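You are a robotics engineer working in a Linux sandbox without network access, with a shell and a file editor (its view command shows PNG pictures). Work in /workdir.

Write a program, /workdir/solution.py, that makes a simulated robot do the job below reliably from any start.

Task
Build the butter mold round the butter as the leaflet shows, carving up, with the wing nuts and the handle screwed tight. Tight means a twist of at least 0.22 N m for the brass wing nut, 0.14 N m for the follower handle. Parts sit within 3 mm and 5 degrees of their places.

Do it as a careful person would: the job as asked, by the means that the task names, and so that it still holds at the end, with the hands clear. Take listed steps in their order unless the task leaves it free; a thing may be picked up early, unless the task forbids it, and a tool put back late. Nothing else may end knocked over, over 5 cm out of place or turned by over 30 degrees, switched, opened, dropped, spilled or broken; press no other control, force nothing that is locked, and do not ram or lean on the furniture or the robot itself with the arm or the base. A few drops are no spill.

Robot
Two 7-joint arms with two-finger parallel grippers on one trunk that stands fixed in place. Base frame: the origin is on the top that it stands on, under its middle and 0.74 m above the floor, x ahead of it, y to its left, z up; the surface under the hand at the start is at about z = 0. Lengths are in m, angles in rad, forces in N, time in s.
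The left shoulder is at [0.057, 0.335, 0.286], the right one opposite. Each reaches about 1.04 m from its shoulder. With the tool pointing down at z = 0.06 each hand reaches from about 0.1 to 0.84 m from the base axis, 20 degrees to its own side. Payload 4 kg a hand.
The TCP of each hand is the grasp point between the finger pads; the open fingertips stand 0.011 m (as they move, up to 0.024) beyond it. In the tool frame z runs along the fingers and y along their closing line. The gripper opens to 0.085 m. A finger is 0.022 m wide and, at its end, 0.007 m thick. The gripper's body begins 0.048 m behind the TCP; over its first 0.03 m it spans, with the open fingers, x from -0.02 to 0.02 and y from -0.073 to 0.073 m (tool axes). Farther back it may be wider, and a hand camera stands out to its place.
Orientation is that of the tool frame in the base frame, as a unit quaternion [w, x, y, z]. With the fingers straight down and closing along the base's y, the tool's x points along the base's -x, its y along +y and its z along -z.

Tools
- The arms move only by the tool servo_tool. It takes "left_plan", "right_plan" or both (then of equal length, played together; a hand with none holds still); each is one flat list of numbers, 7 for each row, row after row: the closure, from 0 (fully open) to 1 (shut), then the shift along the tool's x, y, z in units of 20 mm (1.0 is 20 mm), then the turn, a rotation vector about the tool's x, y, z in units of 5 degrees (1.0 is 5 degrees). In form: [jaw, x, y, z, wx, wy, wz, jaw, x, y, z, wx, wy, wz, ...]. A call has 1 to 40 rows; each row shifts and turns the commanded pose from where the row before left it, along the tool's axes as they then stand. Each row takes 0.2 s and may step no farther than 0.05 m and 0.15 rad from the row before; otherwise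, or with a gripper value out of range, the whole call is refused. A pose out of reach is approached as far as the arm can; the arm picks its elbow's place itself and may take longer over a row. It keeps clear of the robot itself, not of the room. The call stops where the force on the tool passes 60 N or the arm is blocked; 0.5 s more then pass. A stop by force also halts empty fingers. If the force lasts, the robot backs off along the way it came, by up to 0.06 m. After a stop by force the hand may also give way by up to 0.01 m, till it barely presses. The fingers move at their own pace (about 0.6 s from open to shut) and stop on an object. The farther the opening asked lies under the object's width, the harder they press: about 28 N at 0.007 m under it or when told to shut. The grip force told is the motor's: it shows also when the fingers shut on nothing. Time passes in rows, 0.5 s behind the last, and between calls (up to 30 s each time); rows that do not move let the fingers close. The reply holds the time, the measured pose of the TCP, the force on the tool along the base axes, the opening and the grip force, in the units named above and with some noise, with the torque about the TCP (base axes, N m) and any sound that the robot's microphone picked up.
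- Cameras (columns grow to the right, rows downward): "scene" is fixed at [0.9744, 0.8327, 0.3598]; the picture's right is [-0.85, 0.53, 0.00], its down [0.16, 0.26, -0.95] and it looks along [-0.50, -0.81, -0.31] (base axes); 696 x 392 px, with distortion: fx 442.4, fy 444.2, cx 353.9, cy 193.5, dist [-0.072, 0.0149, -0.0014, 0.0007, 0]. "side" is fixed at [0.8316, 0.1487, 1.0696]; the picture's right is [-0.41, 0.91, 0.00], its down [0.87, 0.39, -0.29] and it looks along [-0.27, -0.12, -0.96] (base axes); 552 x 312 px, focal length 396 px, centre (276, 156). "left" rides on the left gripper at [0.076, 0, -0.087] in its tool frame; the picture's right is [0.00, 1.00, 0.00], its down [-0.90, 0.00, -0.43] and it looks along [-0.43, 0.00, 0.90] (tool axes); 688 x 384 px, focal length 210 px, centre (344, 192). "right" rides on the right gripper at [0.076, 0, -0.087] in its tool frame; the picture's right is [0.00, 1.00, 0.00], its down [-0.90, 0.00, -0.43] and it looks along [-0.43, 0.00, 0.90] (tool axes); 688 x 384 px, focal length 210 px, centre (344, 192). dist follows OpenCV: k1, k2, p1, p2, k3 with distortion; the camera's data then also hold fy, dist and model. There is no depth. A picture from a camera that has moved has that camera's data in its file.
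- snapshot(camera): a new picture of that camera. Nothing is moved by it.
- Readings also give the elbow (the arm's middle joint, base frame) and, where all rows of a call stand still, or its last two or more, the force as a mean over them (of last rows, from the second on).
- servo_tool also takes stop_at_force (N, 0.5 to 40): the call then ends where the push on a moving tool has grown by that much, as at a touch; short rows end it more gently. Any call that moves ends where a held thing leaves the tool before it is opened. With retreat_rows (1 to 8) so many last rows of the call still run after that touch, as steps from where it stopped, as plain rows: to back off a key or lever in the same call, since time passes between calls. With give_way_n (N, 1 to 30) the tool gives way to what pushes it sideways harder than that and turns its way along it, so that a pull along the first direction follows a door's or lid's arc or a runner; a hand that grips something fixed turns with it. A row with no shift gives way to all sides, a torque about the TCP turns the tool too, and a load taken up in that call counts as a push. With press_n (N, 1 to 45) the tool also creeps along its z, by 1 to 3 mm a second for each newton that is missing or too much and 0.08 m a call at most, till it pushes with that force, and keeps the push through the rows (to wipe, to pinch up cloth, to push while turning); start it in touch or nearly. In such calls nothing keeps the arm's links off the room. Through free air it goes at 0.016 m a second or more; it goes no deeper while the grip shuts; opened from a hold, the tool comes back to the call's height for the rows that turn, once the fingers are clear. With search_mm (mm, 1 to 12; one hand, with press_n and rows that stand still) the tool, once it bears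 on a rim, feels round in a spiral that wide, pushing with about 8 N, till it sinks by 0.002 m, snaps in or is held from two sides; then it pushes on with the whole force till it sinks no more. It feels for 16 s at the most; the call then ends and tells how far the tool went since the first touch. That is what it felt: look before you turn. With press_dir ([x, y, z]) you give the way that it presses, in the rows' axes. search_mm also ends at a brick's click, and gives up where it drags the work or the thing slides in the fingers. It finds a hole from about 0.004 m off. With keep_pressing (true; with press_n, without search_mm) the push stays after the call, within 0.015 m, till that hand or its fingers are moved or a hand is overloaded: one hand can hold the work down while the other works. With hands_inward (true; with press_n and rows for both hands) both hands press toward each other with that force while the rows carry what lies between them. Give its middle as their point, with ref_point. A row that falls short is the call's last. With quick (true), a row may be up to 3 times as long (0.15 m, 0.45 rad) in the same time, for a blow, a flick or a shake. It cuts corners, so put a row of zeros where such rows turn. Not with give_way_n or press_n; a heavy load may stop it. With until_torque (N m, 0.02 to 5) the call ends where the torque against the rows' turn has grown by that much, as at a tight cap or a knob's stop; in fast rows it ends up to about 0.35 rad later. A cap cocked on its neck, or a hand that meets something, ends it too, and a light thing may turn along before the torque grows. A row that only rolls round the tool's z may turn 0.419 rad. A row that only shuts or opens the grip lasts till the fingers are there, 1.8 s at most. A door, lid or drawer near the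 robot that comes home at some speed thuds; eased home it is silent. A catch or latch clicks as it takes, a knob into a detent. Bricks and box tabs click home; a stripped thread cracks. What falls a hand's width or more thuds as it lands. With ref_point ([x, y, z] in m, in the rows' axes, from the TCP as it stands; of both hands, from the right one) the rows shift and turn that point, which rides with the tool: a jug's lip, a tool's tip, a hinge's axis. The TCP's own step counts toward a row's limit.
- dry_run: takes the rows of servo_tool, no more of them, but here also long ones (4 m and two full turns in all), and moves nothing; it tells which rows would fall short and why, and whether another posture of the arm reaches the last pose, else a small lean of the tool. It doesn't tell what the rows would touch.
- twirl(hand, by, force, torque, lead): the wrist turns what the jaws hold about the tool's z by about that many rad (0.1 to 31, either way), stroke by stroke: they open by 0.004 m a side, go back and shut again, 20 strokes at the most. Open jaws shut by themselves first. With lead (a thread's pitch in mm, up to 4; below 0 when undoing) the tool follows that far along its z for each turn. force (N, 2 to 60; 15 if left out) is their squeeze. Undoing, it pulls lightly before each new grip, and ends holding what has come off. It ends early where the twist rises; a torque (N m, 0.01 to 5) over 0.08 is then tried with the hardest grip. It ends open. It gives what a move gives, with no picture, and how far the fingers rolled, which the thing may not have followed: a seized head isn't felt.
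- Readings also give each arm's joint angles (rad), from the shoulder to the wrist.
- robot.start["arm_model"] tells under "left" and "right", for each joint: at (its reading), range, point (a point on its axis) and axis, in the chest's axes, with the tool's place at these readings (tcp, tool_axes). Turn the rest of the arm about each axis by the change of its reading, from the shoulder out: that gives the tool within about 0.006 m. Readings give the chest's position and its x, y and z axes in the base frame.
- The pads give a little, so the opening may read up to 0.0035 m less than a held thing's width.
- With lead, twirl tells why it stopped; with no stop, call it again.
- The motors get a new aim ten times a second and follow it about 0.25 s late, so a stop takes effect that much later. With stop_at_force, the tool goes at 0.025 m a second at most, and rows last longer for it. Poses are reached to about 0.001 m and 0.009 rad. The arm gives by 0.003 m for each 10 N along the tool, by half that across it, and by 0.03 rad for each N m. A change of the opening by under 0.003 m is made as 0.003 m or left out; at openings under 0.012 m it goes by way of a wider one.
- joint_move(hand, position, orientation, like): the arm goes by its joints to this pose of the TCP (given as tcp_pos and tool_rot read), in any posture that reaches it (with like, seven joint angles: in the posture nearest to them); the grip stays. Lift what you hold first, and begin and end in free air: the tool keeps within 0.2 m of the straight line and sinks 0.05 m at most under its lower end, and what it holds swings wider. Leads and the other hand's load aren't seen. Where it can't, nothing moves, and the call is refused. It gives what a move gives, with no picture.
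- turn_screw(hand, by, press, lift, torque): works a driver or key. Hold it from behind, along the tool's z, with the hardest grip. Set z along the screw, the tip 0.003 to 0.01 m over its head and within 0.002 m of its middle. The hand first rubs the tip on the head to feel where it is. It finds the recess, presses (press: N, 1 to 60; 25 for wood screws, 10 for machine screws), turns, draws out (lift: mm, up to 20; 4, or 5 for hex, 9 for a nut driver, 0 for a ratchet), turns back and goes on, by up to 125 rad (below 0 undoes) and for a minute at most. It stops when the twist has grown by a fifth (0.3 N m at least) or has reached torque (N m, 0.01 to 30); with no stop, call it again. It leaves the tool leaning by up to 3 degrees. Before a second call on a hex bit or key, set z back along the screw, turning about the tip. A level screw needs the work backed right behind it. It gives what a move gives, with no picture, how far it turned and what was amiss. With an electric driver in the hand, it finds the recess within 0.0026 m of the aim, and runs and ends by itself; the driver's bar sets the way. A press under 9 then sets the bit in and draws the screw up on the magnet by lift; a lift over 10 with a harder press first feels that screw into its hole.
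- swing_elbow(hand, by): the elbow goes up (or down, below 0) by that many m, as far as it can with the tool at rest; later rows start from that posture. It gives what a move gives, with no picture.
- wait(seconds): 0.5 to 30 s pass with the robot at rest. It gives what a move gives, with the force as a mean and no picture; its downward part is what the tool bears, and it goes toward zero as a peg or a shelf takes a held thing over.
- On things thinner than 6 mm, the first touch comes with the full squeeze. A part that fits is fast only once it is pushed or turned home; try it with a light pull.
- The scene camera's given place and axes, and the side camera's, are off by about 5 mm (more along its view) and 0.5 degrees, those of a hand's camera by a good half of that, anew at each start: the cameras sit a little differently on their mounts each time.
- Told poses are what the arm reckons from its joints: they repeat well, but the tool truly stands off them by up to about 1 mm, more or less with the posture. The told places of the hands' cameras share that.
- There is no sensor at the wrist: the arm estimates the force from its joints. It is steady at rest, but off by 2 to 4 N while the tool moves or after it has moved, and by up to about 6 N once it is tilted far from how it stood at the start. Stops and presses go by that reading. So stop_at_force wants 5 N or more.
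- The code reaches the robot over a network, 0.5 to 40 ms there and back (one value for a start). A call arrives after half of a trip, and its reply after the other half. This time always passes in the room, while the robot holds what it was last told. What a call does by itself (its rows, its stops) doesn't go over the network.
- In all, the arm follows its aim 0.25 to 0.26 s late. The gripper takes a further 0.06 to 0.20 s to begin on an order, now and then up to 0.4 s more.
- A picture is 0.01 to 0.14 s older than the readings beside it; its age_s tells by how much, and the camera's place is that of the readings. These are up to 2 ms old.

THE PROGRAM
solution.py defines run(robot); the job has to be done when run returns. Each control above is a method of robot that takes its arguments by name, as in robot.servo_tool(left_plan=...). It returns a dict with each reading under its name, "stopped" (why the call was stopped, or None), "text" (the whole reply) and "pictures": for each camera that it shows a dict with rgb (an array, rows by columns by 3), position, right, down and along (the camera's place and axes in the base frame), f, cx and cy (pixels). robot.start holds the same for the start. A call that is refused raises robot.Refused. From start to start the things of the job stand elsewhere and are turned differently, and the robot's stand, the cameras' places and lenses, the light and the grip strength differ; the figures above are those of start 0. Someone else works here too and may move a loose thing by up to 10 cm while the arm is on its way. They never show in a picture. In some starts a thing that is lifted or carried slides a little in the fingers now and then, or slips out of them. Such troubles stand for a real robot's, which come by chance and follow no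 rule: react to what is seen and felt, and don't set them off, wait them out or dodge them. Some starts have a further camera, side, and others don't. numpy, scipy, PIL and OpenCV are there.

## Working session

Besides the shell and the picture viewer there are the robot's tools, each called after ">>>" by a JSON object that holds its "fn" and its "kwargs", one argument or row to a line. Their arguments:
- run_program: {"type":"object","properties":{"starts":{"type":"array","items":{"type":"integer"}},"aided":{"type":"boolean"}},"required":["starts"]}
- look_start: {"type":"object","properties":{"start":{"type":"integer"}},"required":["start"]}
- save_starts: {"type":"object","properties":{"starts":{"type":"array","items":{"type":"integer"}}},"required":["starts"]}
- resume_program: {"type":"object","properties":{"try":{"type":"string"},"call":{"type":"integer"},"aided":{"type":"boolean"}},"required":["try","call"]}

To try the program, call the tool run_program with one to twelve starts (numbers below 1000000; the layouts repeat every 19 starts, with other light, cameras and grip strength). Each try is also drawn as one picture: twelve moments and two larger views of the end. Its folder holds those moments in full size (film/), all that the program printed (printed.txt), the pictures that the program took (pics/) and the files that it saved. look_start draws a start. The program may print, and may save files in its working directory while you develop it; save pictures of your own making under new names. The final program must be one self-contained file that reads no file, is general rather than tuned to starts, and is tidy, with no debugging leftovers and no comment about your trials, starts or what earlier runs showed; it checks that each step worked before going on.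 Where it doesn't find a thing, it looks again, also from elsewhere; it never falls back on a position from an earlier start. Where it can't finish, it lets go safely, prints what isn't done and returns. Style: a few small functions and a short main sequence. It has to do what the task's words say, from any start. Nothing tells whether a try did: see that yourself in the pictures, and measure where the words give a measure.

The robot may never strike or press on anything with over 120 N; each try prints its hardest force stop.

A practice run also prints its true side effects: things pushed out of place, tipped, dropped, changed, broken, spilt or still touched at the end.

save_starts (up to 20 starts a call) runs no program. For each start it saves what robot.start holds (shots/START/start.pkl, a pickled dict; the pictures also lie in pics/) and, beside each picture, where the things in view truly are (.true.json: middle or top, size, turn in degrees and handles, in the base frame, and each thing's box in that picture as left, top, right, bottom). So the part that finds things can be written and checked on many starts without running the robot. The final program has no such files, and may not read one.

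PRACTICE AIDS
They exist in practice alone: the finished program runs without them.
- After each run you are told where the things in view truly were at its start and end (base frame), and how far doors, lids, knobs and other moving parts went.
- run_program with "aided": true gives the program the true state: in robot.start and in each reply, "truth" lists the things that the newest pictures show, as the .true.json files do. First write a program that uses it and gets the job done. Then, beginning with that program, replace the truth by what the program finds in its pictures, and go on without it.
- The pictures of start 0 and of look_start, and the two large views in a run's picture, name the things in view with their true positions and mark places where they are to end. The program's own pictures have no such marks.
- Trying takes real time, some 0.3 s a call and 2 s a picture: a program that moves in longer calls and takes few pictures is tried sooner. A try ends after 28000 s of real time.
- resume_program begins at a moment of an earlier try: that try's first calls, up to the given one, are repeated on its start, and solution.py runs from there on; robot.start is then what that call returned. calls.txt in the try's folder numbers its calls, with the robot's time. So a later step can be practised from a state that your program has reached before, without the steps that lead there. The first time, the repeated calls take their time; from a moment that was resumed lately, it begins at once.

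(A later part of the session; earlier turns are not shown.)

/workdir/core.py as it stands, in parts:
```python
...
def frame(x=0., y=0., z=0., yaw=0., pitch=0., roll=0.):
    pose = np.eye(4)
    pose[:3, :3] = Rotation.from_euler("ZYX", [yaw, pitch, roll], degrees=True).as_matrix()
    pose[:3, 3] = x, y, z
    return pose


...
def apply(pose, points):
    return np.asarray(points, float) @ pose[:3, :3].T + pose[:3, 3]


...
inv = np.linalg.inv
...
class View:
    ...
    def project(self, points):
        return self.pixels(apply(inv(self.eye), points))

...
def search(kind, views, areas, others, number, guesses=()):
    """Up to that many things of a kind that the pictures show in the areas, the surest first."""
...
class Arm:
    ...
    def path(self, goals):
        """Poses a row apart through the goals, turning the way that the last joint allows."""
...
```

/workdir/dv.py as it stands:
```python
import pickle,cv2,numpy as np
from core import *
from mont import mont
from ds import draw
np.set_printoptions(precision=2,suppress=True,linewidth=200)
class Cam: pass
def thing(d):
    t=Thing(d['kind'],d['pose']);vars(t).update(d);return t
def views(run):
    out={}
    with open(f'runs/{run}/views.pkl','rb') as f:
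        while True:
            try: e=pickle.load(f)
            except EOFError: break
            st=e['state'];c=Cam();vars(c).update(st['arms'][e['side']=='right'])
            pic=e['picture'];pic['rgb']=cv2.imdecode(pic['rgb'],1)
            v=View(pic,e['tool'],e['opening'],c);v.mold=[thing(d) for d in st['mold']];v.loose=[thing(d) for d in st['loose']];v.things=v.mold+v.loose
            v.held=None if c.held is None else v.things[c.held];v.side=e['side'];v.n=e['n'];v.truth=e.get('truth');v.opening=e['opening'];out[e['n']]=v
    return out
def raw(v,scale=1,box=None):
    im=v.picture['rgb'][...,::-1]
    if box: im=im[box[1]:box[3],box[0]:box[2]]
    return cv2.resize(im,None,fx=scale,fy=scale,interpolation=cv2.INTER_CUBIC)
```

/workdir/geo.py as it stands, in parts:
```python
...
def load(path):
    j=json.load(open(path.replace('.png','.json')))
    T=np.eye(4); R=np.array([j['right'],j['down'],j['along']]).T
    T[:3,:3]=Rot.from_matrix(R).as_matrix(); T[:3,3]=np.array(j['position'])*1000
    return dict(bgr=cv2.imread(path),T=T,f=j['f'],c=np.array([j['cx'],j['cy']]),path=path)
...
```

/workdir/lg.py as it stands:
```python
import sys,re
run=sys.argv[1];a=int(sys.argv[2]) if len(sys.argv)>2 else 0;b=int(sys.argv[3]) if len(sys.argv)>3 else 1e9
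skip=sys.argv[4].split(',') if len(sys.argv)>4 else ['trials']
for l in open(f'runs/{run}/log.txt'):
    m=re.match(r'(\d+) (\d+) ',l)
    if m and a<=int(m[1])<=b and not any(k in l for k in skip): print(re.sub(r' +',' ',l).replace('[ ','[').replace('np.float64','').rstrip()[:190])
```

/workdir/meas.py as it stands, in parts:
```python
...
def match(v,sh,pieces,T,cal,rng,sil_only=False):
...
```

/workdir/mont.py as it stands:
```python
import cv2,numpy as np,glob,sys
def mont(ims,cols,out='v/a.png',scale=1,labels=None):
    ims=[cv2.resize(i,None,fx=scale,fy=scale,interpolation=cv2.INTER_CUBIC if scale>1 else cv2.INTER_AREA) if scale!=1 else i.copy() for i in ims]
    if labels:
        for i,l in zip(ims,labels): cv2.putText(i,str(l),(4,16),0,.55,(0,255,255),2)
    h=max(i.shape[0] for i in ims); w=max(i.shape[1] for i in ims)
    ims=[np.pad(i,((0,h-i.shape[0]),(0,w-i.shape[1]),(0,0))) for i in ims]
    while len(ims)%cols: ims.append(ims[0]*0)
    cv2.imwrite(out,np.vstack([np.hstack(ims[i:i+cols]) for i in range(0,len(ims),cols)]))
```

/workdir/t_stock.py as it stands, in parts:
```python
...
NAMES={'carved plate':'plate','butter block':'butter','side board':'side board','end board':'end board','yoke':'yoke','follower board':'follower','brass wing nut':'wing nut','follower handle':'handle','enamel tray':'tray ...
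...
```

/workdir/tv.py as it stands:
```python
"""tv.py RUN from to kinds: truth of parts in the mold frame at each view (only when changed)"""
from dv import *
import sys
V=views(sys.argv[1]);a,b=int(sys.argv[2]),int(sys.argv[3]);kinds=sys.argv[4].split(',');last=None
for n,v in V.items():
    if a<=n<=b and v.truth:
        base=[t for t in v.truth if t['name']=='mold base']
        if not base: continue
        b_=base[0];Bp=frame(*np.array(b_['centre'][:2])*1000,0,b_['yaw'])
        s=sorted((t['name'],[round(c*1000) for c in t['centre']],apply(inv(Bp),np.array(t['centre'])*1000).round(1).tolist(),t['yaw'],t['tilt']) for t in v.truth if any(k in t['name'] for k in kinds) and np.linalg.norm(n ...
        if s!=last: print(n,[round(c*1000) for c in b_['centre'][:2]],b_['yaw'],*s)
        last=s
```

```bash
cd /workdir; sed -n 62,71p runs/034_start157/calls.log | cut -c1-260; echo; python lg.py 034_start157 200 380 trials,found,best | head -40; echo; python lg.py 034_start166 578 600 trials; sed -n 586,593p runs/034_start166/calls.log | cut -c1-260
```

```text
62 servo_tool {'left_plan': 2, 'stop_at_force': 6} p [434.3 150.4  35.1] F [-1.2, 1.1, 0.5] T [-0.24, -0.27, 0.05] w 68.3 0.1 q7 -1.789 
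63 servo_tool {'left_plan': 3} p [434.3 150.4  35.4] F [-1.7, 1.0, 1.1] T [-0.26, -0.31, 0.05] w 55.9 40.2 q7 -1.789 
64 servo_tool {'left_plan': 2} p [434.8 150.8  74.9] F [0.4, 1.1, -1.7] T [-0.22, -0.05, 0.05] w 55.9 40.1 q7 -1.808 
65 servo_tool {'left_plan': 30} p [472.2 -32.1 162.9] F [-0.3, 1.6, 0.1] T [-0.28, -0.13, 0.03] w 48.1 0.0 q7 0.67 STOP stopped in row 29 (left hand): the held thing left the tool; the commanded pose is now the measured one
66 servo_tool {'left_plan': 3} p [472.2 -32.5 162.8] F [-1.7, 1.2, -0.1] T [-0.33, -0.37, 0.06] w 68.0 0.1 q7 0.67 
67 servo_tool {'left_plan': 3, 'stop_at_force': 6} p [472.2 -35.9  63. ] F [-1.4, 0.8, 0.1] T [-0.23, -0.28, 0.1] w 68.3 0.4 q7 0.667 
68 servo_tool {'left_plan': 3} p [472.1 -35.8  63.1] F [-1.5, 1.1, 0.1] T [-0.23, -0.27, 0.11] w 68.3 0.1 q7 0.667 
69 servo_tool {'left_plan': 2} p [471.7 -35.1 123.5] F [1.4, 0.7, -1.4] T [-0.12, 0.23, 0.13] w 68.0 0.0 q7 0.703 
70 wait {'seconds': 0.5} 
71 snapshot {'camera': 'left'} 

207 434 mold [0.36 0.11 0.11 -0. 0. 0.1 ] 0.78
207 434 SETBACK no plate is to be seen
239 507 mold [-0.34 0.08 -0.01 -0. -0.01 -0.2 ] 0.85
271 578 mold [-0.07 -0.15 -0.16 0. 0.01 0.02] 0.82
303 653 mold [0.41 0.27 0.25 0. -0. 0.05] 0.8
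313 702 pick plate [530.03 175.43 15.13 0.22 -0.33 89.97] [-0.28 0.04 2.72 0.03 -0.87 -0.11] 0.88
315 705 pick gap -0.56 [0.39 0.02 0.56 -0.07 0.35 -0.03]
316 707 width 55.9 39.8
320 711 held [0.48 -0.02 0.66 -0.03 -2.38 -0. ] 0.82 55.9
320 711 mold [-0.17 -0.47 0.38 -0. -0. -0.12] 0.91
323 718 held [-0.02 -0.02 -0.26 -0. -0.2 0. ] 0.81 55.9
323 718 mold [0.28 0.19 -0.34 0. -0. 0.04] 0.95
327 723 lowered 15.93 18.73 [-0.3 0.9 1.4]
329 741 searched [2.09 3.93 -15.75 0.24 0.14 1.09]
330 742 lowered 15.33 18.13 [1.1 1.2 1.2]
332 761 searched [3.05 6.29 -15.3 0.42 0.44 1.73]
333 762 lowered 14.43 17.23 [0.4 1.7 -0.1]
335 780 searched [4.34 8.98 -14.13 0.42 0.6 2.15]
338 783 held [0. 0.09 -0.69 -0. -0.49 0.03] 0.78 55.9
338 783 mold [-0.38 0.01 0.31 0. 0. -0. ] 0.9
341 789 held [0.04 0.01 0.07 -0. -0.06 0. ] 0.75 55.9
341 789 mold [0.15 -0.09 -0.2 -0. -0. -0.04] 0.95
345 795 lowered 14.55 16.73 [0.9 1. -1.6]
347 813 searched [4.16 2.4 -14.03 0.23 0.15 0.51]
348 814 lowered 14.25 16.43 [-0.2 1. -1.5]
350 832 searched [4.22 0.34 -13.22 -0.2 0.11 1.07]
351 833 lowered 12.75 14.93 [1.4 1.1 -1.5]
353 851 searched [2.52 -2.33 -9.22 0.32 1.61 2.23]
356 854 held [-0.04 0.05 -0.96 -0. -0.56 0.04] 0.71 55.9
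356 854 mold [-0.02 0.12 0.24 -0. 0. -0.08] 0.92
359 861 held [-0. 0.02 -0.12 -0. -0.39 0.03] 0.77 55.9
359 861 mold [0.38 0.11 -0.26 0. -0. 0.1 ] 0.96
363 866 lowered 9.45 11.45 [1. 1.4 0.4]
365 884 searched [-0.79 -2.81 -10.45 -0.1 -0.02 0.27]
366 885 lowered 9.35 11.35 [0.3 0.3 -0.8]
368 903 searched [2.58 -4.29 -10.19 0.19 -0.06 1.17]
369 904 lowered 9.35 11.35 [1.2 2.2 -0.1]
371 913 searched [2.22 -7.27 -3.9 -0.07 -0.11 1.32]
371 913 SETBACK the plate does not go in
374 918 lowered -2.26 -0.26 [0.1 1.5 -1.1]

578 1019 mold [-0.32 -1.35 -0.74 0. 0. 0.4 ] 0.66
578 1019 sits wing nut [0.21 -0.47 0. 0. -0. 0.22] 0.73
578 1019 STEP 11
584 1032 found follower 0.9 [530.35 273.27 23.78] 90.07 0.04
584 1032 best 4 6.18 0
587 1040 pick follower [530.45 273.23 11.44 -0.05 -0.01 90.02] [-0.04 -0.09 -0.41 -0. 0.02 -0.04] 0.85
589 1043 pick gap -0.12 [0.14 0.33 0.12 0.04 -0.11 -0.3 ]
590 1044 width 56.0 39.4
592 1047 SETBACK the left arm stopped in row 9 (left hand): the held thing left the tool; the commanded pose is now the measured one
586 wait {'seconds': 0.5} 
587 snapshot {'camera': 'left'} 
588 servo_tool {'left_plan': 1} p [530.8 273.5  84.3] F [0.8, 1.1, -1.0] T [-0.45, 0.04, 0.21] w 67.6 0.1 q7 1.379 
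589 servo_tool {'left_plan': 2, 'stop_at_force': 6} p [530.1 273.1  39. ] F [3.4, -0.3, 0.5] T [-0.06, 0.46, 0.15] w 67.6 0.1 q7 1.365 
590 servo_tool {'left_plan': 3} p [530.1 273.1  39.3] F [3.5, 0.0, 0.9] T [-0.1, 0.5, 0.16] w 56.0 39.4 q7 1.365 
591 servo_tool {'left_plan': 2} p [530.3 273.6  80.3] F [0.8, 1.6, -1.9] T [-0.37, -0.03, -0.04] w 56.0 39.0 q7 1.37 
592 servo_tool {'left_plan': 11} p [472.2  82.7 177.7] F [1.2, 1.4, -0.5] T [-0.15, 0.17, 0.19] w 48.4 0.0 q7 1.318 STOP stopped in row 9 (left hand): the held thing left the tool; the commanded pose is now the measured one
593 servo_tool {'left_plan': 3} p [472.2  82.6 177.5] F [0.6, 1.1, -1.8] T [-0.23, -0.03, 0.27] w 68.4 0.1 q7 1.319 
```

```bash
cd /workdir; python lg.py 034_start129 648 800 trials,found | head -60; python tv.py 034_start129 648 800 follower
```

```text
648 1161 mold [-0.68 -0.55 -0.14 -0. 0. 0.15] 0.67
648 1161 sits wing nut [0.36 -0.35 0. 0. 0. 0.23] 0.91
648 1161 STEP 11
654 1174 best 4 6.18 0
657 1182 pick follower [480.11 275.1 11.67 -0.02 0.03 90. ] [0.11 -0.15 -0.16 -0. 0.03 0.09] 0.76
659 1185 pick gap -0.04 [0.11 0.41 0.04 0. -0.19 0. ]
660 1187 width 56.1 26.2
662 1190 slipped over the seat
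668 1197 mold [0.86 0.25 0.45 0. 0. -0.22] 0.7
668 1197 sits follower [4.39 0.58 0.53 -0.05 -0.29 0.12] 0.49
677 1212 mold [-0.44 -0.04 -0.41 0. -0. 0.25] 0.58
677 1212 sits follower [1.77 0.01 -0.04 0. -0.01 -0.02] 0.45
677 1212 STEP 12
683 1232 best 8 0.44 6
683 1232 best 22 3.99 4
686 1236 pick handle [492.25 518.03 12.38 63.21 50.85 37.03] [-0.45 -0.24 0.72 -3.43 1.59 -19.01] 0.86
688 1239 pick gap -0.52 [0.23 0.45 0.61 -0.29 -0.05 0.11]
689 1241 width 53.7 26.2
693 1246 best 40 4.0 0
693 1246 set down at 0.0 [580. 340. 16.48 56.72 73.92 84.17] [602.17 352.15 33.07 -75. 0. 7.41] (array([359.72, 330.86, 578.55]), (93.52128651675456), (33.33208427810947), (-104.150114148520
696 1254 down gap 1.34 [0.01 0.79 0.06 1.65 -0.02 0.58 -1.78] [0.36 0.33 0.58]
705 1271 best 8 0.72 1
705 1271 best 22 3.98 18
708 1276 pick handle [579.57 340.16 16.13 56.06 72.55 83.14] [-0.23 -0.38 0.02 -0.87 -0.4 0.1 ] 0.96
710 1279 pick gap -0.35 [0.42 0.49 0.41 0.02 0.14 -0.24]
711 1281 width 26.1 26.1
715 1285 best 40 4.0 0
715 1285 set down at 0.0 [560. 340. 16.47 14.59 110.8 126.42] [560.94 343.5 34.83 -105. 7.53 -0. ] (array([350.74, 282.61, 583. ]), (96.14807255473131), (37.59887389157093), (-77.82757476772
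718 1293 down gap -0.28 [0.07 0.78 0.03 1.69 0.18 0.65 -1.5 ] [0.35 0.32 0.59]
727 1308 best 8 4.0 0
730 1313 pick handle [560.89 339.31 16.15 13.22 111.54 125.51] [0.11 -0.22 -1.66 -0.88 -0.3 0.27] 0.88
732 1316 pick gap -0.94 [0.24 -0.34 0.94 -0.17 -0.34 -0.37]
733 1318 width 32.1 21.6
737 1323 best 40 3.87 0
737 1323 set down at 0.0 [580. 240. 3.82 0. 0. -30. ] [586.25 250.83 49.58 60. 55. -0. ] (array([430.18, 517.18, 355.21]), (48.17276515432838), (91.67353638815848), (121.24737399044244))
740 1334 down gap -0.94 [-0.52 1.52 -1.11 0.83 0.31 1.62 1.97] [0.42 0.55 0.31]
749 1348 best 12 4.0 3
752 1356 pick handle [581.49 241.46 3.82 0.03 -0.03 -27.76] [-0.37 0.3 -0.01 -0. -0. 0.09] 0.87
754 1360 pick gap -0.48 [-0.54 -0.67 0.48 0.19 -0.1 -0.18]
755 1362 width 32.1 26.9
759 1370 held [-0.33 0.01 -0.25 -0. -0.04 0. ] 0.71 32.1
759 1370 mold [-0.22 -0.27 0.2 0. -0. -0.08] 0.43
768 1389 mold [0.11 0.16 -0.09 0. -0. 0.1 ] 0.56
771 1406 held [-0. 0.01 -0.07 -0. 0.01 0. ] 0.8 32.1
771 1406 mold [-0.55 0.12 0.09 -0. 0. -0.06] 0.44
780 1425 mold [0.69 -0.2 -0.08 0. -0. 0.11] 0.55
783 1441 held [0.02 0.01 -0.09 -0. 0.01 0. ] 0.73 31.5
783 1441 mold [-0.1 -0.1 0.05 -0. 0. -0.13] 0.43
792 1460 mold [0.22 0.18 -0.03 -0. 0. 0.06] 0.55
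792 1460 SETBACK the way to the handle's seat is not clear
797 1484 lowered -0.48 1.52 [0.1 -2.1 1.9]
648 [468, 29] 57.0
668 [468, 29] 57.0 ('follower board', [462, 74, 123], [34.5, 29.5, 123.0], 76.0, 9)
759 [468, 29] 57.0 ('follower board', [462, 74, 123], [34.5, 29.5, 123.0], 76.0, 9) ('follower handle', [470, 32, 178], [3.6, -0.0, 178.0], -122.0, 0)
762 [468, 29] 57.0 ('follower board', [462, 74, 123], [34.5, 29.5, 123.0], 76.0, 9) ('follower handle', [470, 29, 258], [1.1, -1.7, 258.0], 47.0, 20)
765 [468, 29] 57.0 ('follower board', [462, 74, 123], [34.5, 29.5, 123.0], 76.0, 9) ('follower handle', [542, -25, 235], [-5.0, -91.5, 235.0], 127.0, 8)
768 [468, 29] 57.0 ('follower board', [462, 74, 123], [34.5, 29.5, 123.0], 76.0, 9) ('follower handle', [467, 29, 258], [-0.5, 0.8, 258.0], -154.0, 20)
771 [468, 29] 57.0 ('follower board', [462, 74, 123], [34.5, 29.5, 123.0], 76.0, 9) ('follower handle', [470, 31, 176], [2.8, -0.6, 176.0], -122.0, 0)
774 [468, 29] 57.0 ('follower board', [462, 74, 123], [34.5, 29.5, 123.0], 76.0, 9) ('follower handle', [469, 30, 259], [1.4, -0.3, 259.0], 47.0, 20)
777 [468, 29] 57.0 ('follower board', [462, 74, 123], [34.5, 29.5, 123.0], 76.0, 9) ('follower handle', [542, -25, 236], [-5.0, -91.5, 236.0], 127.0, 8)
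780 [468, 29] 57.0 ('follower board', [462, 74, 123], [34.5, 29.5, 123.0], 76.0, 9) ('follower handle', [467, 28, 258], [-1.4, 0.3, 258.0], -153.0, 20)
783 [468, 29] 57.0 ('follower board', [462, 74, 123], [34.5, 29.5, 123.0], 76.0, 9) ('follower handle', [470, 31, 177], [2.8, -0.6, 177.0], -122.0, 0)
786 [468, 29] 57.0 ('follower board', [462, 74, 123], [34.5, 29.5, 123.0], 76.0, 9) ('follower handle', [470, 29, 259], [1.1, -1.7, 259.0], 47.0, 20)
789 [468, 29] 57.0 ('follower board', [462, 74, 123], [34.5, 29.5, 123.0], 76.0, 9) ('follower handle', [542, -25, 235], [-5.0, -91.5, 235.0], 127.0, 8)
792 [468, 29] 57.0 ('follower board', [462, 74, 123], [34.5, 29.5, 123.0], 76.0, 9) ('follower handle', [467, 28, 257], [-1.4, 0.3, 257.0], -153.0, 20)
```

```bash
cd /workdir; cat > slips.py <<'E'
"""slips.py: each lost hold in the logged runs: the part, the hand's height and how the part came to rest"""
from dv import *
import glob,re,os
from t_stock import NAMES
for d in sorted(glob.glob('runs/02[3-9]_*')+glob.glob('runs/03*')):
    if not os.path.exists(d+'/calls.log'): continue
    ev=[l for l in open(d+'/calls.log') if 'left the tool' in l]
    log=[l.split() for l in open(d+'/log.txt') if re.match(r'\d+ \d+ ',l)]
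    extra=[int(l[0]) for l in log if 'slipped' in l and 'SETBACK' in l]
    if not ev and not extra: continue
    V=views(d[5:])
    for l in ev+[f'{n} p [0 0 0]' for n in extra]:
        n=int(l.split()[0]);p=np.array(re.search(r'p \[([^\]]*)\]',l)[1].split(),float)
        pk=[x for x in log if int(x[0])<=n and x[2]=='pick' and x[3]!='gap']
        if not pk: continue
        kind=' '.join(w for w in pk[-1][3:5] if w[0].isalpha())
        before={};after={}
        for k,v in V.items():
            for t in v.truth or []:
                if NAMES.get(t['name'])==kind:
                    key=tuple(int(round(c*1000)) for c in t['centre'])+(t['tilt'],)
                    if k<n: before[key]=1
                    elif k<n+60 and key not in before: after[key]=1
        print(d[5:],n,kind,'hand',p.round(),'->',list(after)[:2])
E
python slips.py
```

```text
025_start100 91 butter hand [ 625. -349.   52.] -> [(468, -60, 166, 0), (468, -58, 92, 1)]
025_start101 433 wing nut hand [641. 210.  25.] -> [(645, 199, 14, 0), (433, -70, 160, 1)]
025_start102 152 side board hand [ 425. -349.  142.] -> [(425, -351, 46, 0), (450, -53, 180, 0)]
026_start109 400 wing nut hand [627. 243. 175.] -> [(594, 235, 10, 119)]
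026_start109 675 wing nut hand [644. 251. 114.] -> [(628, 243, 10, 119), (540, 190, 180, 95)]
026_start122 91 butter hand [ 644. -306.   52.] -> [(644, -306, 30, 0), (641, -306, 30, 0)]
026_start122 116 butter hand [0. 0. 0.] -> []
031_start117 579 follower hand [532. 225.  80.] -> [(533, 225, 25, 0), (477, 4, 164, 1)]
031_start118 220 end board hand [ 487. -412.  119.] -> [(486, -413, 39, 0)]
031_start129 159 side board hand [441.  53. 162.] -> [(441, 52, 71, 8)]
031_start132 471 wing nut hand [543. 204. 197.] -> [(559, 241, 10, 119), (543, 180, 181, 97)]
031_start132 586 wing nut hand [586. 210. 150.] -> [(589, 163, 10, 119), (594, 167, 11, 90)]
034_start129 64 plate hand [385. 241.  74.] -> [(384, 274, 18, 0)]
034_start129 662 follower hand [468.  29. 178.] -> [(462, 74, 123, 9)]
034_start129 981 handle hand [580. 241. 108.] -> [(530, 238, 20, 84), (542, 180, 187, 93)]
034_start132 470 wing nut hand [586. 210. 109.] -> [(619, 184, 10, 119), (553, 180, 184, 128)]
034_start157 65 plate hand [472. -32. 163.] -> [(404, 8, 28, 22)]
034_start158 92 butter hand [ 638. -260.   54.] -> [(492, -12, 164, 0), (493, -10, 91, 0)]
034_start159 426 wing nut hand [587. 211. 191.] -> [(499, 230, 10, 119), (543, 178, 183, 107)]
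034_start163 65 plate hand [441. 138. 162.] -> [(441, 129, 18, 0), (540, -81, 146, 0)]
034_start163 523 wing nut hand [600. 101.  96.] -> [(600, 100, 14, 0), (464, 79, 175, 10)]
034_start166 592 follower hand [472.  83. 178.] -> [(494, 163, 71, 82)]
```

```bash
cd /workdir; python lg.py 034_start141 401 480 trials | grep -v "found" | head -30; python lg.py 034_start141 401 610 trials | grep "found wing"; python lg.py 034_start158 265 310 trials | head -40
```

```text
401 700 mold [0.72 -0.03 -0.2 -0.01 -0. -0.04] 0.73
401 700 sits wing nut [-0.35 0.1 -0. -0. -0. 0.31] 0.59
401 700 STEP 10
432 743 mold [-0.19 -0.39 -0.78 0.01 0. -0.22] 0.69
464 816 mold [0.09 0.56 0.33 -0. 0.01 0.18] 0.71
471 858 best 2 -1.56 1
474 864 pick wing nut [630.3 418.78 3.71 0.03 0. -11.09] [-0.84 0.26 -0.11 0.03 0. -6.31] 0.49
476 868 pick gap 9.6 [0.4 -0.02 -9.6 0.21 0.1 -0.18]
476 868 SETBACK the fingers met something at the wing nut
407 715 found wing nut 0.2 [632.45 423.18 5.59] 159.98 118.09
432 743 found wing nut 0.34 [335.12 65.75 11.2 ] 88.73 0.0
432 743 found wing nut 0.31 [336.06 107.61 11.51] 89.63 0.0
432 743 found wing nut 0.21 [628.22 415.19 13.54] -18.43 121.41
432 743 found wing nut 0.34 [335.12 65.75 11.2 ] 88.73 0.0
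432 743 found wing nut 0.31 [336.06 107.61 11.51] 89.63 0.0
432 743 found wing nut 0.21 [628.22 415.19 13.54] -18.43 121.41
439 786 found wing nut 0.27 [306.3 60.75 15.49] 92.62 0.01
464 816 found wing nut 0.28 [626.5 409.55 14.44] 2.43 0.0
464 816 found wing nut 0.28 [626.5 409.55 14.44] 2.43 0.0
471 858 found wing nut 0.27 [631.12 418.45 14.83] -4.78 0.01
484 880 found wing nut 0.26 [631. 418.67 15.22] -6.84 0.02
509 909 found wing nut 0.34 [633.16 423.08 7.11] 149.23 116.08
509 909 found wing nut 0.34 [633.16 423.08 7.11] 149.23 116.08
516 950 found wing nut 0.27 [627.72 412.22 7.43] -30.38 93.95
541 978 found wing nut 0.25 [577.28 615.08 12.77] -179.39 0.0
541 978 found wing nut 0.21 [630.74 419.15 14.19] -10.07 0.0
541 978 found wing nut 0.25 [577.28 615.08 12.77] -179.39 0.0
541 978 found wing nut 0.21 [630.74 419.15 14.19] -10.07 0.0
573 1052 found wing nut 0.33 [631.28 419.9 13.89] -15.96 0.0
573 1052 found wing nut 0.33 [631.28 419.9 13.89] -15.96 0.0
580 1094 found wing nut 0.27 [631.02 418.88 15.28] -7.31 0.01
605 1124 found wing nut 0.35 [633.27 423.03 7.56] 150.61 116.02
605 1124 found wing nut 0.35 [633.27 423.03 7.56] 150.61 116.02
265 475 mold [0.15 -0.18 -0.05 0. -0. 0.12] 0.9
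265 475 sits yoke [-0.05 0.16 -0. -0. 0. -0.18] 0.8
265 475 STEP 8
271 488 found yoke 0.42 [478.41 448.14 17.2 ] 9.11 0.31
271 488 best 4 7.17 3
274 492 pick yoke [477.6 448.21 1.21 -0.3 0.25 9.23] [-0.73 0.27 0. -0.04 0.09 0.12] 0.08
274 492 SETBACK the yoke is not where it was
301 522 mold [-0.44 -0.54 0.34 0. 0. -0.44] 0.74
301 522 found tray 0.74 [542.64 -294.14 7.55] 179.45 0.18
301 522 found tray 0.72 [548.91 276.21 7.5 ] 2.12 0.13
301 522 found follower 0.83 [545.79 217.47 25.14] 92.16 0.01
301 522 found follower 0.32 [653.47 -219.26 28.26] 89.45 0.01
301 522 found yoke 0.37 [463.54 542.89 21.16] 4.83 0.99
301 522 found handle 0.89 [640.49 394.23 19.76] 77.91 81.76
301 522 found handle 0.38 [495.57 543.09 16.57] 86.17 74.36
301 522 found handle 0.32 [436.85 538.41 13.76] -77.55 80.45
301 522 found wing nut 0.68 [598.47 249.12 11. ] 78.34 87.17
301 522 found wing nut 0.65 [646.79 191.41 14.03] 92.07 0.0
301 522 found wing nut 0.2 [402.69 -425.92 10.6 ] 143.67 93.11
301 522 found yoke 0.37 [463.54 542.89 21.16] 4.83 0.99
308 563 found yoke 0.35 [462.21 554.33 17.65] 4.91 0.2
```

```bash
cd /workdir; cat mont.py ds.py | head -40; python - <<'E'
from dv import *
ims=[]
def crop(v,p,r=110,s=2):
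    c=v.project(np.array([p],float))[0].round().astype(int)
    im=cv2.copyMakeBorder(v.picture['rgb'][...,::-1],400,400,400,400,0)
    return cv2.resize(im[c[1]+400-r*2//3:c[1]+400+r*2//3,c[0]+400-r:c[0]+400+r],(440,292),interpolation=cv2.INTER_CUBIC)
for run,ns,p,r in [('034_start157',(74,77),(420,-10,28),110),('034_start166',None,(494,150,60),130),('034_start129',(671,674),(462,60,110),110),('034_start141',(471,474),(631,418,15),45),('034_start158',(305,308),(467,539,9),90)]:
    V=views(run)
    if ns is None:
        c=[n for n,v in V.items() if 592<n<640 and v.side=='left'];ns=(c[2],c[1])
    print(run,[n for n in V if ns[0]-6<n<ns[0]+8])
    for n in ns: ims.append(crop(V[n],p,r))
    if '141' in run: print([(t['name'],t['centre'],t['yaw'],t['tilt']) for t in V[474].truth if 'nut' in t['name']])
    if '158' in run: print([(t['name'],t['centre'],t['yaw'],t['tilt']) for t in V[308].truth if 'yoke' in t['name']])
ims+= [np.zeros_like(ims[0])]*2
cv2.imwrite('v/a.png',np.vstack([np.hstack(ims[i:i+4]) for i in (0,4,8)]))
E
```

```text
import cv2,numpy as np,glob,sys
def mont(ims,cols,out='v/a.png',scale=1,labels=None):
    ims=[cv2.resize(i,None,fx=scale,fy=scale,interpolation=cv2.INTER_CUBIC if scale>1 else cv2.INTER_AREA) if scale!=1 else i.copy() for i in ims]
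    if labels:
        for i,l in zip(ims,labels): cv2.putText(i,str(l),(4,16),0,.55,(0,255,255),2)
    h=max(i.shape[0] for i in ims); w=max(i.shape[1] for i in ims)
    ims=[np.pad(i,((0,h-i.shape[0]),(0,w-i.shape[1]),(0,0))) for i in ims]
    while len(ims)%cols: ims.append(ims[0]*0)
    cv2.imwrite(out,np.vstack([np.hstack(ims[i:i+cols]) for i in range(0,len(ims),cols)]))
import pickle,glob,numpy as np,cv2,time
from core import *
from mont import mont
np.set_printoptions(precision=2,suppress=True,linewidth=200)
class Cam: pass
NAMES={'mold base':'base','carved plate':'plate','butter block':'butter','brass wing nut':'wing nut','follower board':'follower','follower handle':'handle','enamel tray':'tray'}
def loadset(run):
    log=pickle.load(open(run+'/log.pkl','rb'))[:16];cams={};V=[]
    def told(e):
        j=e['pic'];T=np.eye(4);T[:3,:3]=Rotation.from_matrix(np.array([j['right'],j['down'],j['along']]).T).as_matrix();T[:3,3]=j['position']*1000;return T
    for e in log:
        tool=np.eye(4);tool[:3,:3]=e['R'];tool[:3,3]=e['t']
        if e['hand'] not in cams:
            c=cams[e['hand']]=Cam();c.mount=inv(tool)@told(e);c.told=c.mount.copy();c.table_hue=26
        c=cams[e['hand']];tool[:3,:3]=(told(e)@inv(c.told))[:3,:3]
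        v=View(e['pic'],tool,e['w']*1000,c);v.tag=e['tag'];v.hand=e['hand'];V.append(v)
    return V,cams
def draw(v,things,scale=2,crop=None,others=None):
    im=cv2.resize(v.picture['rgb'][...,::-1],None,fx=scale,fy=scale,interpolation=cv2.INTER_CUBIC);U=[]
    for t in things:
        P,u,n,o=visible_edges(v,t,others or things)
        if not len(P): continue
        e,c=edge_offsets(v,u,n,2);U.append(u)
        for a,b,k in zip(u,e,c): cv2.circle(im,tuple(((a+.5)*scale).astype(int)),1,(255,0,0) if abs(b)<.8 and k>12 else (0,0,255),-1)
    if crop and U:
        u=np.vstack(U);lo=(np.maximum(u.min(0)-crop,0)*scale).astype(int);hi=((u.max(0)+crop)*scale).astype(int);im=im[lo[1]:hi[1],lo[0]:hi[0]]
    return im
034_start157 [71, 74, 77, 80]
034_start166 [600, 603, 606, 610]
034_start129 [668, 671, 674, 677]
034_start141 [468, 471, 474]
[('brass wing nut', [0.585, 0.037, 0.126], -155.0, 0), ('brass wing nut', [0.631, 0.418, 0.015], -45.0, 0)]
034_start158 [301, 305, 308, 311]
[('yoke', [0.551, 0.046, 0.1], 44.0, 0), ('yoke', [0.467, 0.539, 0.009], -85.0, 90)]
```

View /workdir/v/a.png

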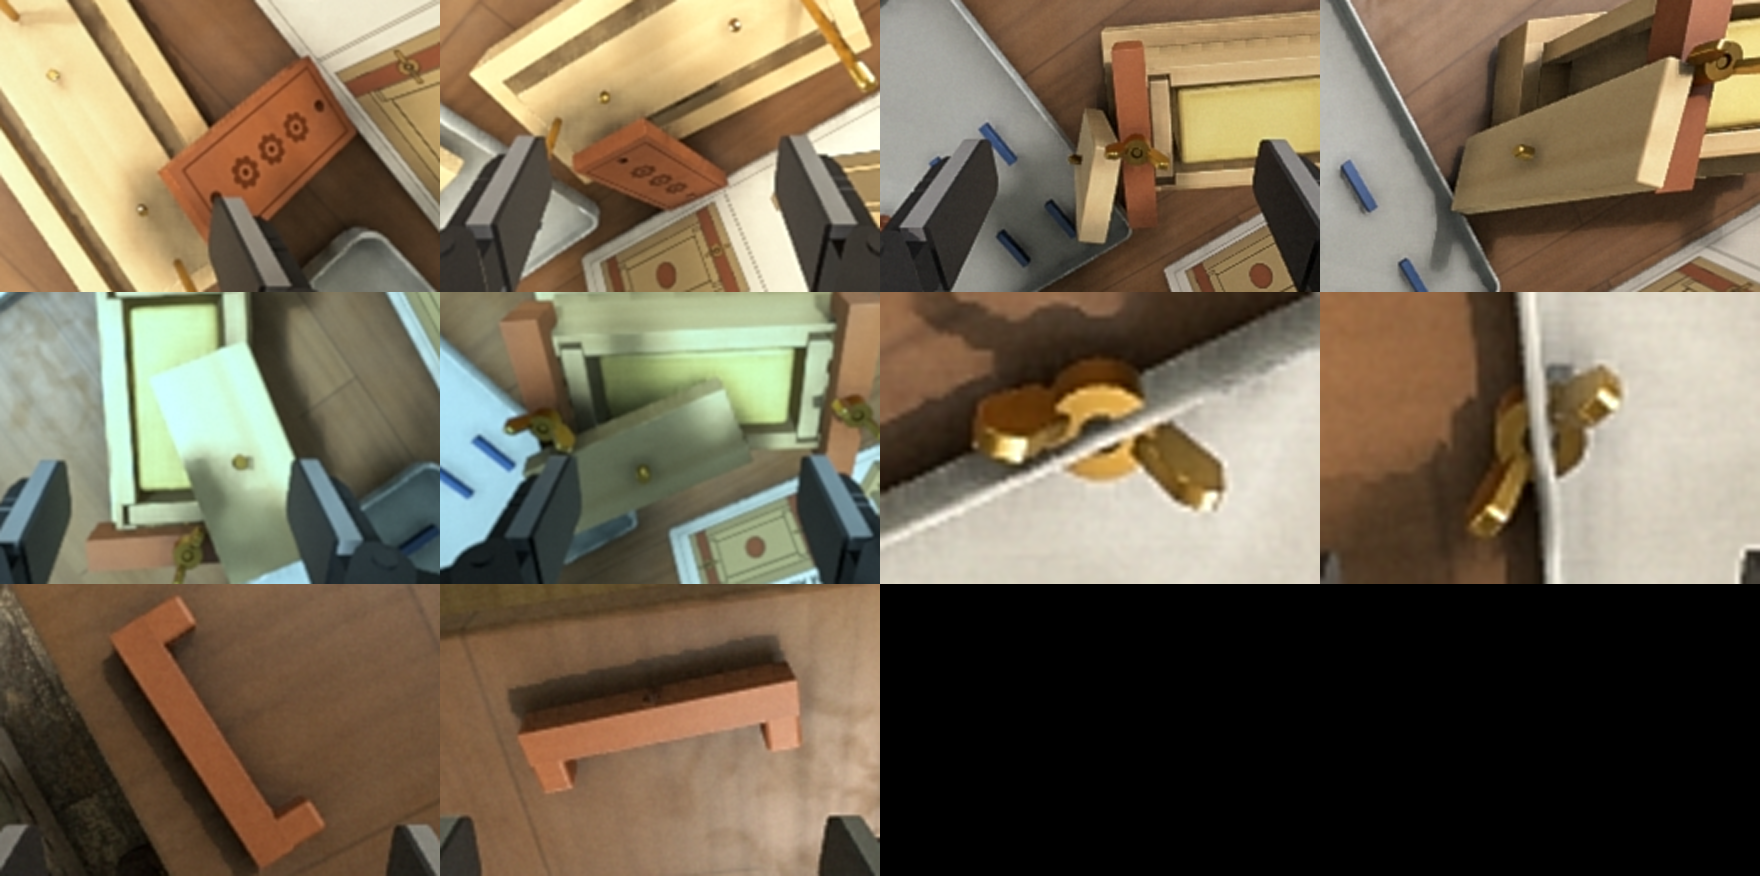

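```bash
cd /workdir
python lg.py 034_start159 175 252 trials,found,best; python tv.py 034_start159 175 790 "end board" | cut -c1-220 | tail -22; python lg.py 034_start159 770 790 trials; grep -h "pick wing\|SETBACK\|STEP 1[0-4]" runs/025_start103/log.txt | cut -c1-150
```

```text
175 330 mold [0.2 -0.14 -0.09 0. 0. 0.06] 0.75
175 330 sits side board [0.67 0.15 0. -0. 0.01 0. ] 0.85
175 330 STEP 5
184 348 pick end board [539.7 -289.91 3.81 0.04 -0.01 90.26] [0.27 0.23 -0.03 0. -0.02 0.5 ] 0.65
186 351 pick gap -0.55 [-0.43 0.05 0.55 0.08 -0.21 -0.08]
187 352 width 64.8 37.9
191 358 held [-0.79 -0.03 -0.24 0. -0.15 0. ] 0.64 64.8
191 358 mold [-0.19 -0.48 -0.3 -0. -0. 0.11] 0.77
194 363 held [0. -0.02 0.13 0. 0.3 0. ] 0.56 64.8
194 363 mold [-0.31 0.04 -0.09 0. -0. -0.06] 0.76
198 371 lowered 13.77 -0.23 [-0.6 -0.9 1.1]
203 379 pressed 0.07 0
208 383 mold [-0.02 0.01 0.03 0. -0. -0.01] 0.79
208 383 sits end board [-0.84 0.41 0. -0.01 -0.01 0.38] 0.94
208 383 STEP 6
217 402 pick end board [539.95 -409.69 3.81 0. -0.02 90.55] [0.27 0.04 -0.01 -0.01 -0.01 0.9 ] 0.72
219 405 pick gap 0.24 [0.17 -0.61 -0.24 -0.01 -0.24 -0.03]
220 407 width 64.8 38.3
224 412 held [-0.79 -0.02 -0.05 0. -0.02 0. ] 0.78 64.8
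224 412 mold [0.09 0.39 0.06 -0. 0. -0.03] 0.83
227 417 held [-0.16 -0.03 0.82 0. -0.26 0.01] 0.78 64.8
227 417 mold [-0.19 -0.02 0.04 0. -0. 0.03] 0.75
231 425 lowered 12.63 -0.16 [0.4 -1. 0.6]
236 433 pressed -0.03 0
241 437 mold [0.2 0.29 0. -0. 0. 0. ] 0.82
241 437 sits end board [-1.86 0.32 0.15 0.05 -0.03 0.47] 0.95
243 444 pressed 0.07 1.86
249 449 mold [-0.12 -0.33 -0.02 -0. 0. 0. ] 0.85
249 449 sits end board [-0.74 0.14 0. -0. -0.01 0.17] 0.96
249 449 STEP 7
175 [484, -59] -99.0
191 [484, -59] -99.0 ('end board', [493, 7, 174], [-66.6, -1.4, 174.0], 171.0, 0)
194 [484, -59] -99.0 ('end board', [494, 8, 146], [-67.7, -0.6, 146.0], 171.0, 0)
208 [484, -59] -99.0 ('end board', [495, 7, 65], [-66.9, 0.5, 65.0], 172.0, 0)
224 [484, -59] -99.0 ('end board', [475, -125, 175], [66.6, 1.4, 175.0], 171.0, 0) ('end board', [495, 7, 65], [-66.9, 0.5, 65.0], 172.0, 0)
227 [484, -59] -99.0 ('end board', [475, -124, 147], [65.6, 1.3, 147.0], 171.0, 0) ('end board', [495, 7, 65], [-66.9, 0.5, 65.0], 172.0, 0)
241 [484, -59] -99.0 ('end board', [476, -125, 65], [66.4, 2.4, 65.0], 172.0, 0) ('end board', [495, 7, 65], [-66.9, 0.5, 65.0], 172.0, 0)
411 [486, -58] -99.0 ('end board', [476, -124, 65], [66.8, 0.4, 65.0], 171.0, 0) ('end board', [499, 7, 65], [-66.2, 2.7, 65.0], 171.0, 0)
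634 [486, -60] -99.0 ('end board', [479, -129, 65], [69.2, 3.9, 65.0], 176.0, 0) ('end board', [498, 5, 65], [-66.1, 1.7, 65.0], 172.0, 0)
770 [486, -60] -99.0 ('end board', [479, -129, 65], [69.2, 3.9, 65.0], 176.0, 0) ('end board', [499, 6, 65], [-67.2, 2.5, 65.0], 170.0, 0)
770 1334 mold [0.79 0.74 0.36 0. -0. -0.33] 0.7
770 1334 sits handle [0.12 0.42 -0. -0. -0. 0.01] 0.74
770 1334 STEP 13
782 1353 mold [-0.66 -0.38 -0.18 -0.01 -0. 0. ] 0.6
782 1353 sits side board [0.73 -0.2 -0.02 -0.01 0.01 -0.13] 0.69
782 1353 sits side board [0.19 0.08 0.01 0.01 -0.01 -0.19] 0.76
782 1353 sits end board [-2.33 -0.87 -0.79 0.01 -0.04 -0.47] 0.68
782 1353 sits end board [0.15 -1.54 -0.01 0.02 0. -0.54] 0.28
782 1353 sits yoke [-0.14 0.42 0. 0. 0. 1.06] 0.62
782 1353 sits yoke [-0.24 0.03 -0.05 -0.01 -0.02 0.2 ] 0.67
782 1353 sits wing nut [0.22 0.07 -0.02 -0. 0. 0.52] 0.55
782 1353 sits wing nut [-0.26 0.67 -0. 0. 0. 0.39] 0.54
782 1353 sits follower [1.84 -0.12 -0.06 0. 0.01 -0.95] 0.7
782 1353 sits handle [0.14 0.16 0.01 -0. -0. -0.03] 0.76
782 1353 STEP 14
285 521 SETBACK the right arm fell short
288 525 SETBACK the right arm fell short
291 530 SETBACK the right arm fell short
294 533 SETBACK the right arm fell short
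297 537 SETBACK the right arm fell short
```

```bash
cd /workdir; cat > ends.py <<'E'
"""ends.py runs: end boards' sideways offset (mold frame) at the start of steps 7, 9, 10, 11 and the end"""
import pickle,sys,numpy as np,re
from core import *
for run in sys.argv[1:]:
    steps={int(l.split()[3]):int(l.split()[0]) for l in open(f'runs/{run}/log.txt') if re.match(r'\d+ \d+ STEP',l)}
    if 11 not in steps: continue
    T={}
    with open(f'runs/{run}/views.pkl','rb') as f:
        while True:
            try: e=pickle.load(f)
            except EOFError: break
            T[e['n']]=e['truth']
    out=run[4:]+' '
    for s in (7,9,10,11,max(steps)):
        tr=T[max(n for n in T if n<=steps[s])]
        b=[t for t in tr if t['name']=='mold base'][0]
        side=[np.array(t['centre'])*1000 for t in tr if t['name'] in('side board','mold base','yoke') and t['centre'][2]>.055 ]
        Bp=frame(*np.array(b['centre'][:2])*1000,0,b['yaw'])
        e=sorted(apply(inv(Bp),np.array(t['centre'])*1000)[:2].round(1).tolist() for t in tr if t['name']=='end board')
        out+=' | '+' '.join('%4.1f'%p[1] for p in e)+' b%d,%d,%d'%(b['centre'][0]*1000%100,b['centre'][1]*1000%100,b['yaw']%10)
    print(out)
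E
python ends.py $(ls runs | grep "^03[14]_\|^026_"); sed -n '/^57[0-9] /p;/^58[0-4] /p' runs/034_start159/calls.log | cut -c1-170
```

```text
start104  |  0.0 -0.9 b98,72,3 |  0.0 -0.9 b98,72,3 | -0.1 -1.0 b99,71,3 | -0.1 -1.0 b99,71,3 |  0.9 -0.9 b98,71,3
start107  |  0.8 -0.9 b57,89,0 |  0.8 -0.9 b57,89,0 |  0.8 -0.9 b58,90,0 |  1.3 -1.3 b59,89,0 |  0.8 -1.8 b59,89,0
start108  |  0.1 -1.5 b58,90,4 |  0.1 -1.5 b58,90,4 |  1.1 -0.6 b59,88,4 |  1.1 -1.1 b59,87,4 |  1.1 -1.1 b59,87,4
start109  | -0.9 -0.1 b59,45,0 | -0.9 -0.1 b59,45,0 | -1.8 -1.4 b60,46,0 | -0.9 -0.6 b60,46,0 | -1.8 -1.4 b61,46,0
start111  |  1.3 -1.3 b49,3,2 |  1.3 -1.3 b49,3,2 |  0.2 -1.2 b50,3,1 |  0.2 -0.2 b51,2,1 |  0.2 -0.2 b51,2,1
start114  |  0.8 -0.2 b66,90,9 |  0.8 -0.2 b66,90,9 |  1.1 -0.5 b66,90,9 |  0.8 -1.2 b68,90,6 |  1.7 -1.2 b68,90,6
start115  |  0.8  0.2 b90,83,9 |  0.8  0.2 b90,83,9 | -1.4  0.3 b91,83,8 | -1.4 -0.7 b92,82,8 | -1.3 -0.7 b93,82,8
start116  | -0.0  0.5 b28,32,5 | -0.0  0.5 b28,32,5 |  1.3  0.0 b30,32,5 |  0.9 -0.4 b30,32,5 |  2.6 -0.4 b30,32,5
start117  |  0.9 -2.3 b79,4,5 |  0.9 -2.3 b79,4,5 |  0.0 -2.7 b78,4,5 |  0.0 -2.7 b79,4,5 | -0.2 -2.0 b79,4,4
start118  |  1.0 -0.6 b29,51,2 |  1.0 -0.6 b29,51,2 | -0.3 -0.6 b29,51,2 |  0.4  0.4 b27,52,0 | -0.4 -0.9 b27,52,0
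start131  |  1.1  0.7 b86,25,6 |  1.1  0.7 b86,25,6 | -0.0  0.9 b86,25,5 |  1.1  0.7 b87,24,6 | -0.0  1.4 b87,24,5
start143  | -0.6 -0.3 b31,61,8 |  0.3 -0.3 b31,61,8 |  0.3  0.6 b32,62,8 |  1.2  0.6 b31,61,8 |  1.2  0.6 b31,61,8
start148  | -1.1 -0.5 b68,31,7 | -1.1 -0.5 b68,31,7 | -1.1 -2.2 b68,31,7 | -0.3 -1.4 b70,31,7 | -0.9 -1.9 b70,31,7
start129  |  0.2  0.9 b68,31,7 |  0.2  0.9 b68,31,7 |  0.2 -1.4 b68,30,7 |  0.2 -1.4 b68,29,7 |  0.2 -1.4 b68,29,7
start132  | -0.6  0.6 b26,45,0 |  0.4  1.6 b27,43,0 | -0.2  1.2 b26,48,6 | -0.3  1.6 b21,48,4 | -0.3  1.6 b21,48,4
start143  | -0.6  0.1 b31,61,8 | -0.6  0.1 b31,61,8 | -0.6  0.6 b32,62,8 | -1.0 -0.3 b32,61,8 | -0.1  0.1 b32,62,8
start159  |  0.5  2.4 b84,41,1 |  0.5  2.4 b84,41,1 |  2.7  0.4 b86,42,1 |  1.7  3.9 b86,40,1 |  2.5  3.9 b86,40,1
start161  |  1.0  0.2 b98,72,3 |  1.0  0.2 b98,72,3 |  2.0  0.2 b99,71,3 |  2.0 -0.9 b0,71,3 |  0.7  0.3 b0,71,2
start163  | -0.7  0.7 b42,19,4 | -0.7  0.7 b42,19,4 | -0.7  0.7 b42,18,4 | -0.2  1.6 b43,18,4 |  0.2  0.7 b43,18,4
start164  |  1.3  1.3 b57,89,0 |  1.3  1.3 b57,89,0 |  0.8  2.2 b57,89,0 |  1.5  2.5 b59,89,9 |  1.0  2.0 b58,89,9
start166  |  0.4  1.3 b59,44,0 |  0.4  1.3 b59,44,0 |  1.3  0.4 b59,43,0 |  0.9  1.8 b60,43,0 |  0.9  1.8 b60,43,0
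start168  | -1.5  0.5 b47,3,3 | -1.5  0.5 b47,3,3 | -0.5  0.5 b47,3,3 | -0.5 -0.5 b48,2,3 | -0.4  0.5 b48,2,3
570 servo_tool {'left_plan': 5} p [ 472.4 -142.   152.6] F [-2.2, -1.0, 3.3] T [0.17, -0.45, 0.06] w 4.1 35.3 q7 0.787 
571 servo_tool {'left_plan': 10} p [ 472.  -140.7  152.9] F [-0.5, -0.4, 0.7] T [0.09, -0.09, -0.02] w 49.7 0.1 q7 -1.412 
572 servo_tool {'left_plan': 3} p [ 472.2 -140.6  152.3] F [-0.4, -1.3, 1.1] T [0.14, -0.17, 0.01] w 4.1 35.0 q7 -1.412 
573 servo_tool {'left_plan': 5} p [ 473.  -141.   151.7] F [-1.3, 2.5, 3.1] T [-0.13, -0.1, 0.1] w 4.1 35.2 q7 -0.293 
574 servo_tool {'left_plan': 5} p [ 472.6 -141.5  151.3] F [-1.6, -2.9, 3.0] T [0.41, -0.11, 0.05] w 4.1 35.4 q7 0.791 
575 servo_tool {'left_plan': 10} p [ 472.9 -141.1  151.9] F [-1.3, -0.9, -0.4] T [0.04, -0.29, 0.11] w 49.9 0.0 q7 -1.419 
576 servo_tool {'left_plan': 3} p [ 472.7 -141.2  152.7] F [-2.9, -0.2, 0.4] T [0.05, -0.34, 0.13] w 4.1 35.4 q7 -1.421 
577 servo_tool {'left_plan': 5} p [ 472.8 -141.2  152. ] F [0.5, -0.7, 4.1] T [0.17, 0.07, 0.19] w 4.1 34.7 q7 -0.295 
578 servo_tool {'left_plan': 5} p [ 472.7 -141.5  151.5] F [-3.5, -0.9, 5.9] T [0.33, -0.24, -0.01] w 4.1 35.0 q7 0.791 
579 servo_tool {'left_plan': 10} p [ 473.1 -140.8  151.6] F [-0.1, -0.4, 1.1] T [-0.05, -0.17, 0.05] w 49.9 0.1 q7 -1.421 
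580 servo_tool {'left_plan': 3} p [ 472.9 -140.8  151.8] F [-0.6, -0.2, 1.4] T [-0.03, -0.2, 0.05] w 4.1 35.3 q7 -1.421 
581 servo_tool {'left_plan': 2} p [ 473.1 -140.9  151.7] F [-0.9, 0.2, 5.6] T [-0.02, -0.04, 0.08] w 4.1 35.5 q7 -1.114 
582 servo_tool {'left_plan': 2} p [ 473.1 -141.   151.5] F [2.2, -0.4, 2.9] T [-0.22, 0.24, -0.01] w 4.1 35.2 q7 -0.824 
583 servo_tool {'left_plan': 2} p [ 473.2 -141.1  151.4] F [0.3, -1.9, 2.4] T [-0.04, -0.19, 0.02] w 4.1 35.3 q7 -0.553 
584 servo_tool {'left_plan': 2} p [ 473.2 -141.2  151.2] F [1.8, -1.6, 5.4] T [-0.01, -0.09, 0.07] w 4.1 35.5 q7 -0.298 
```

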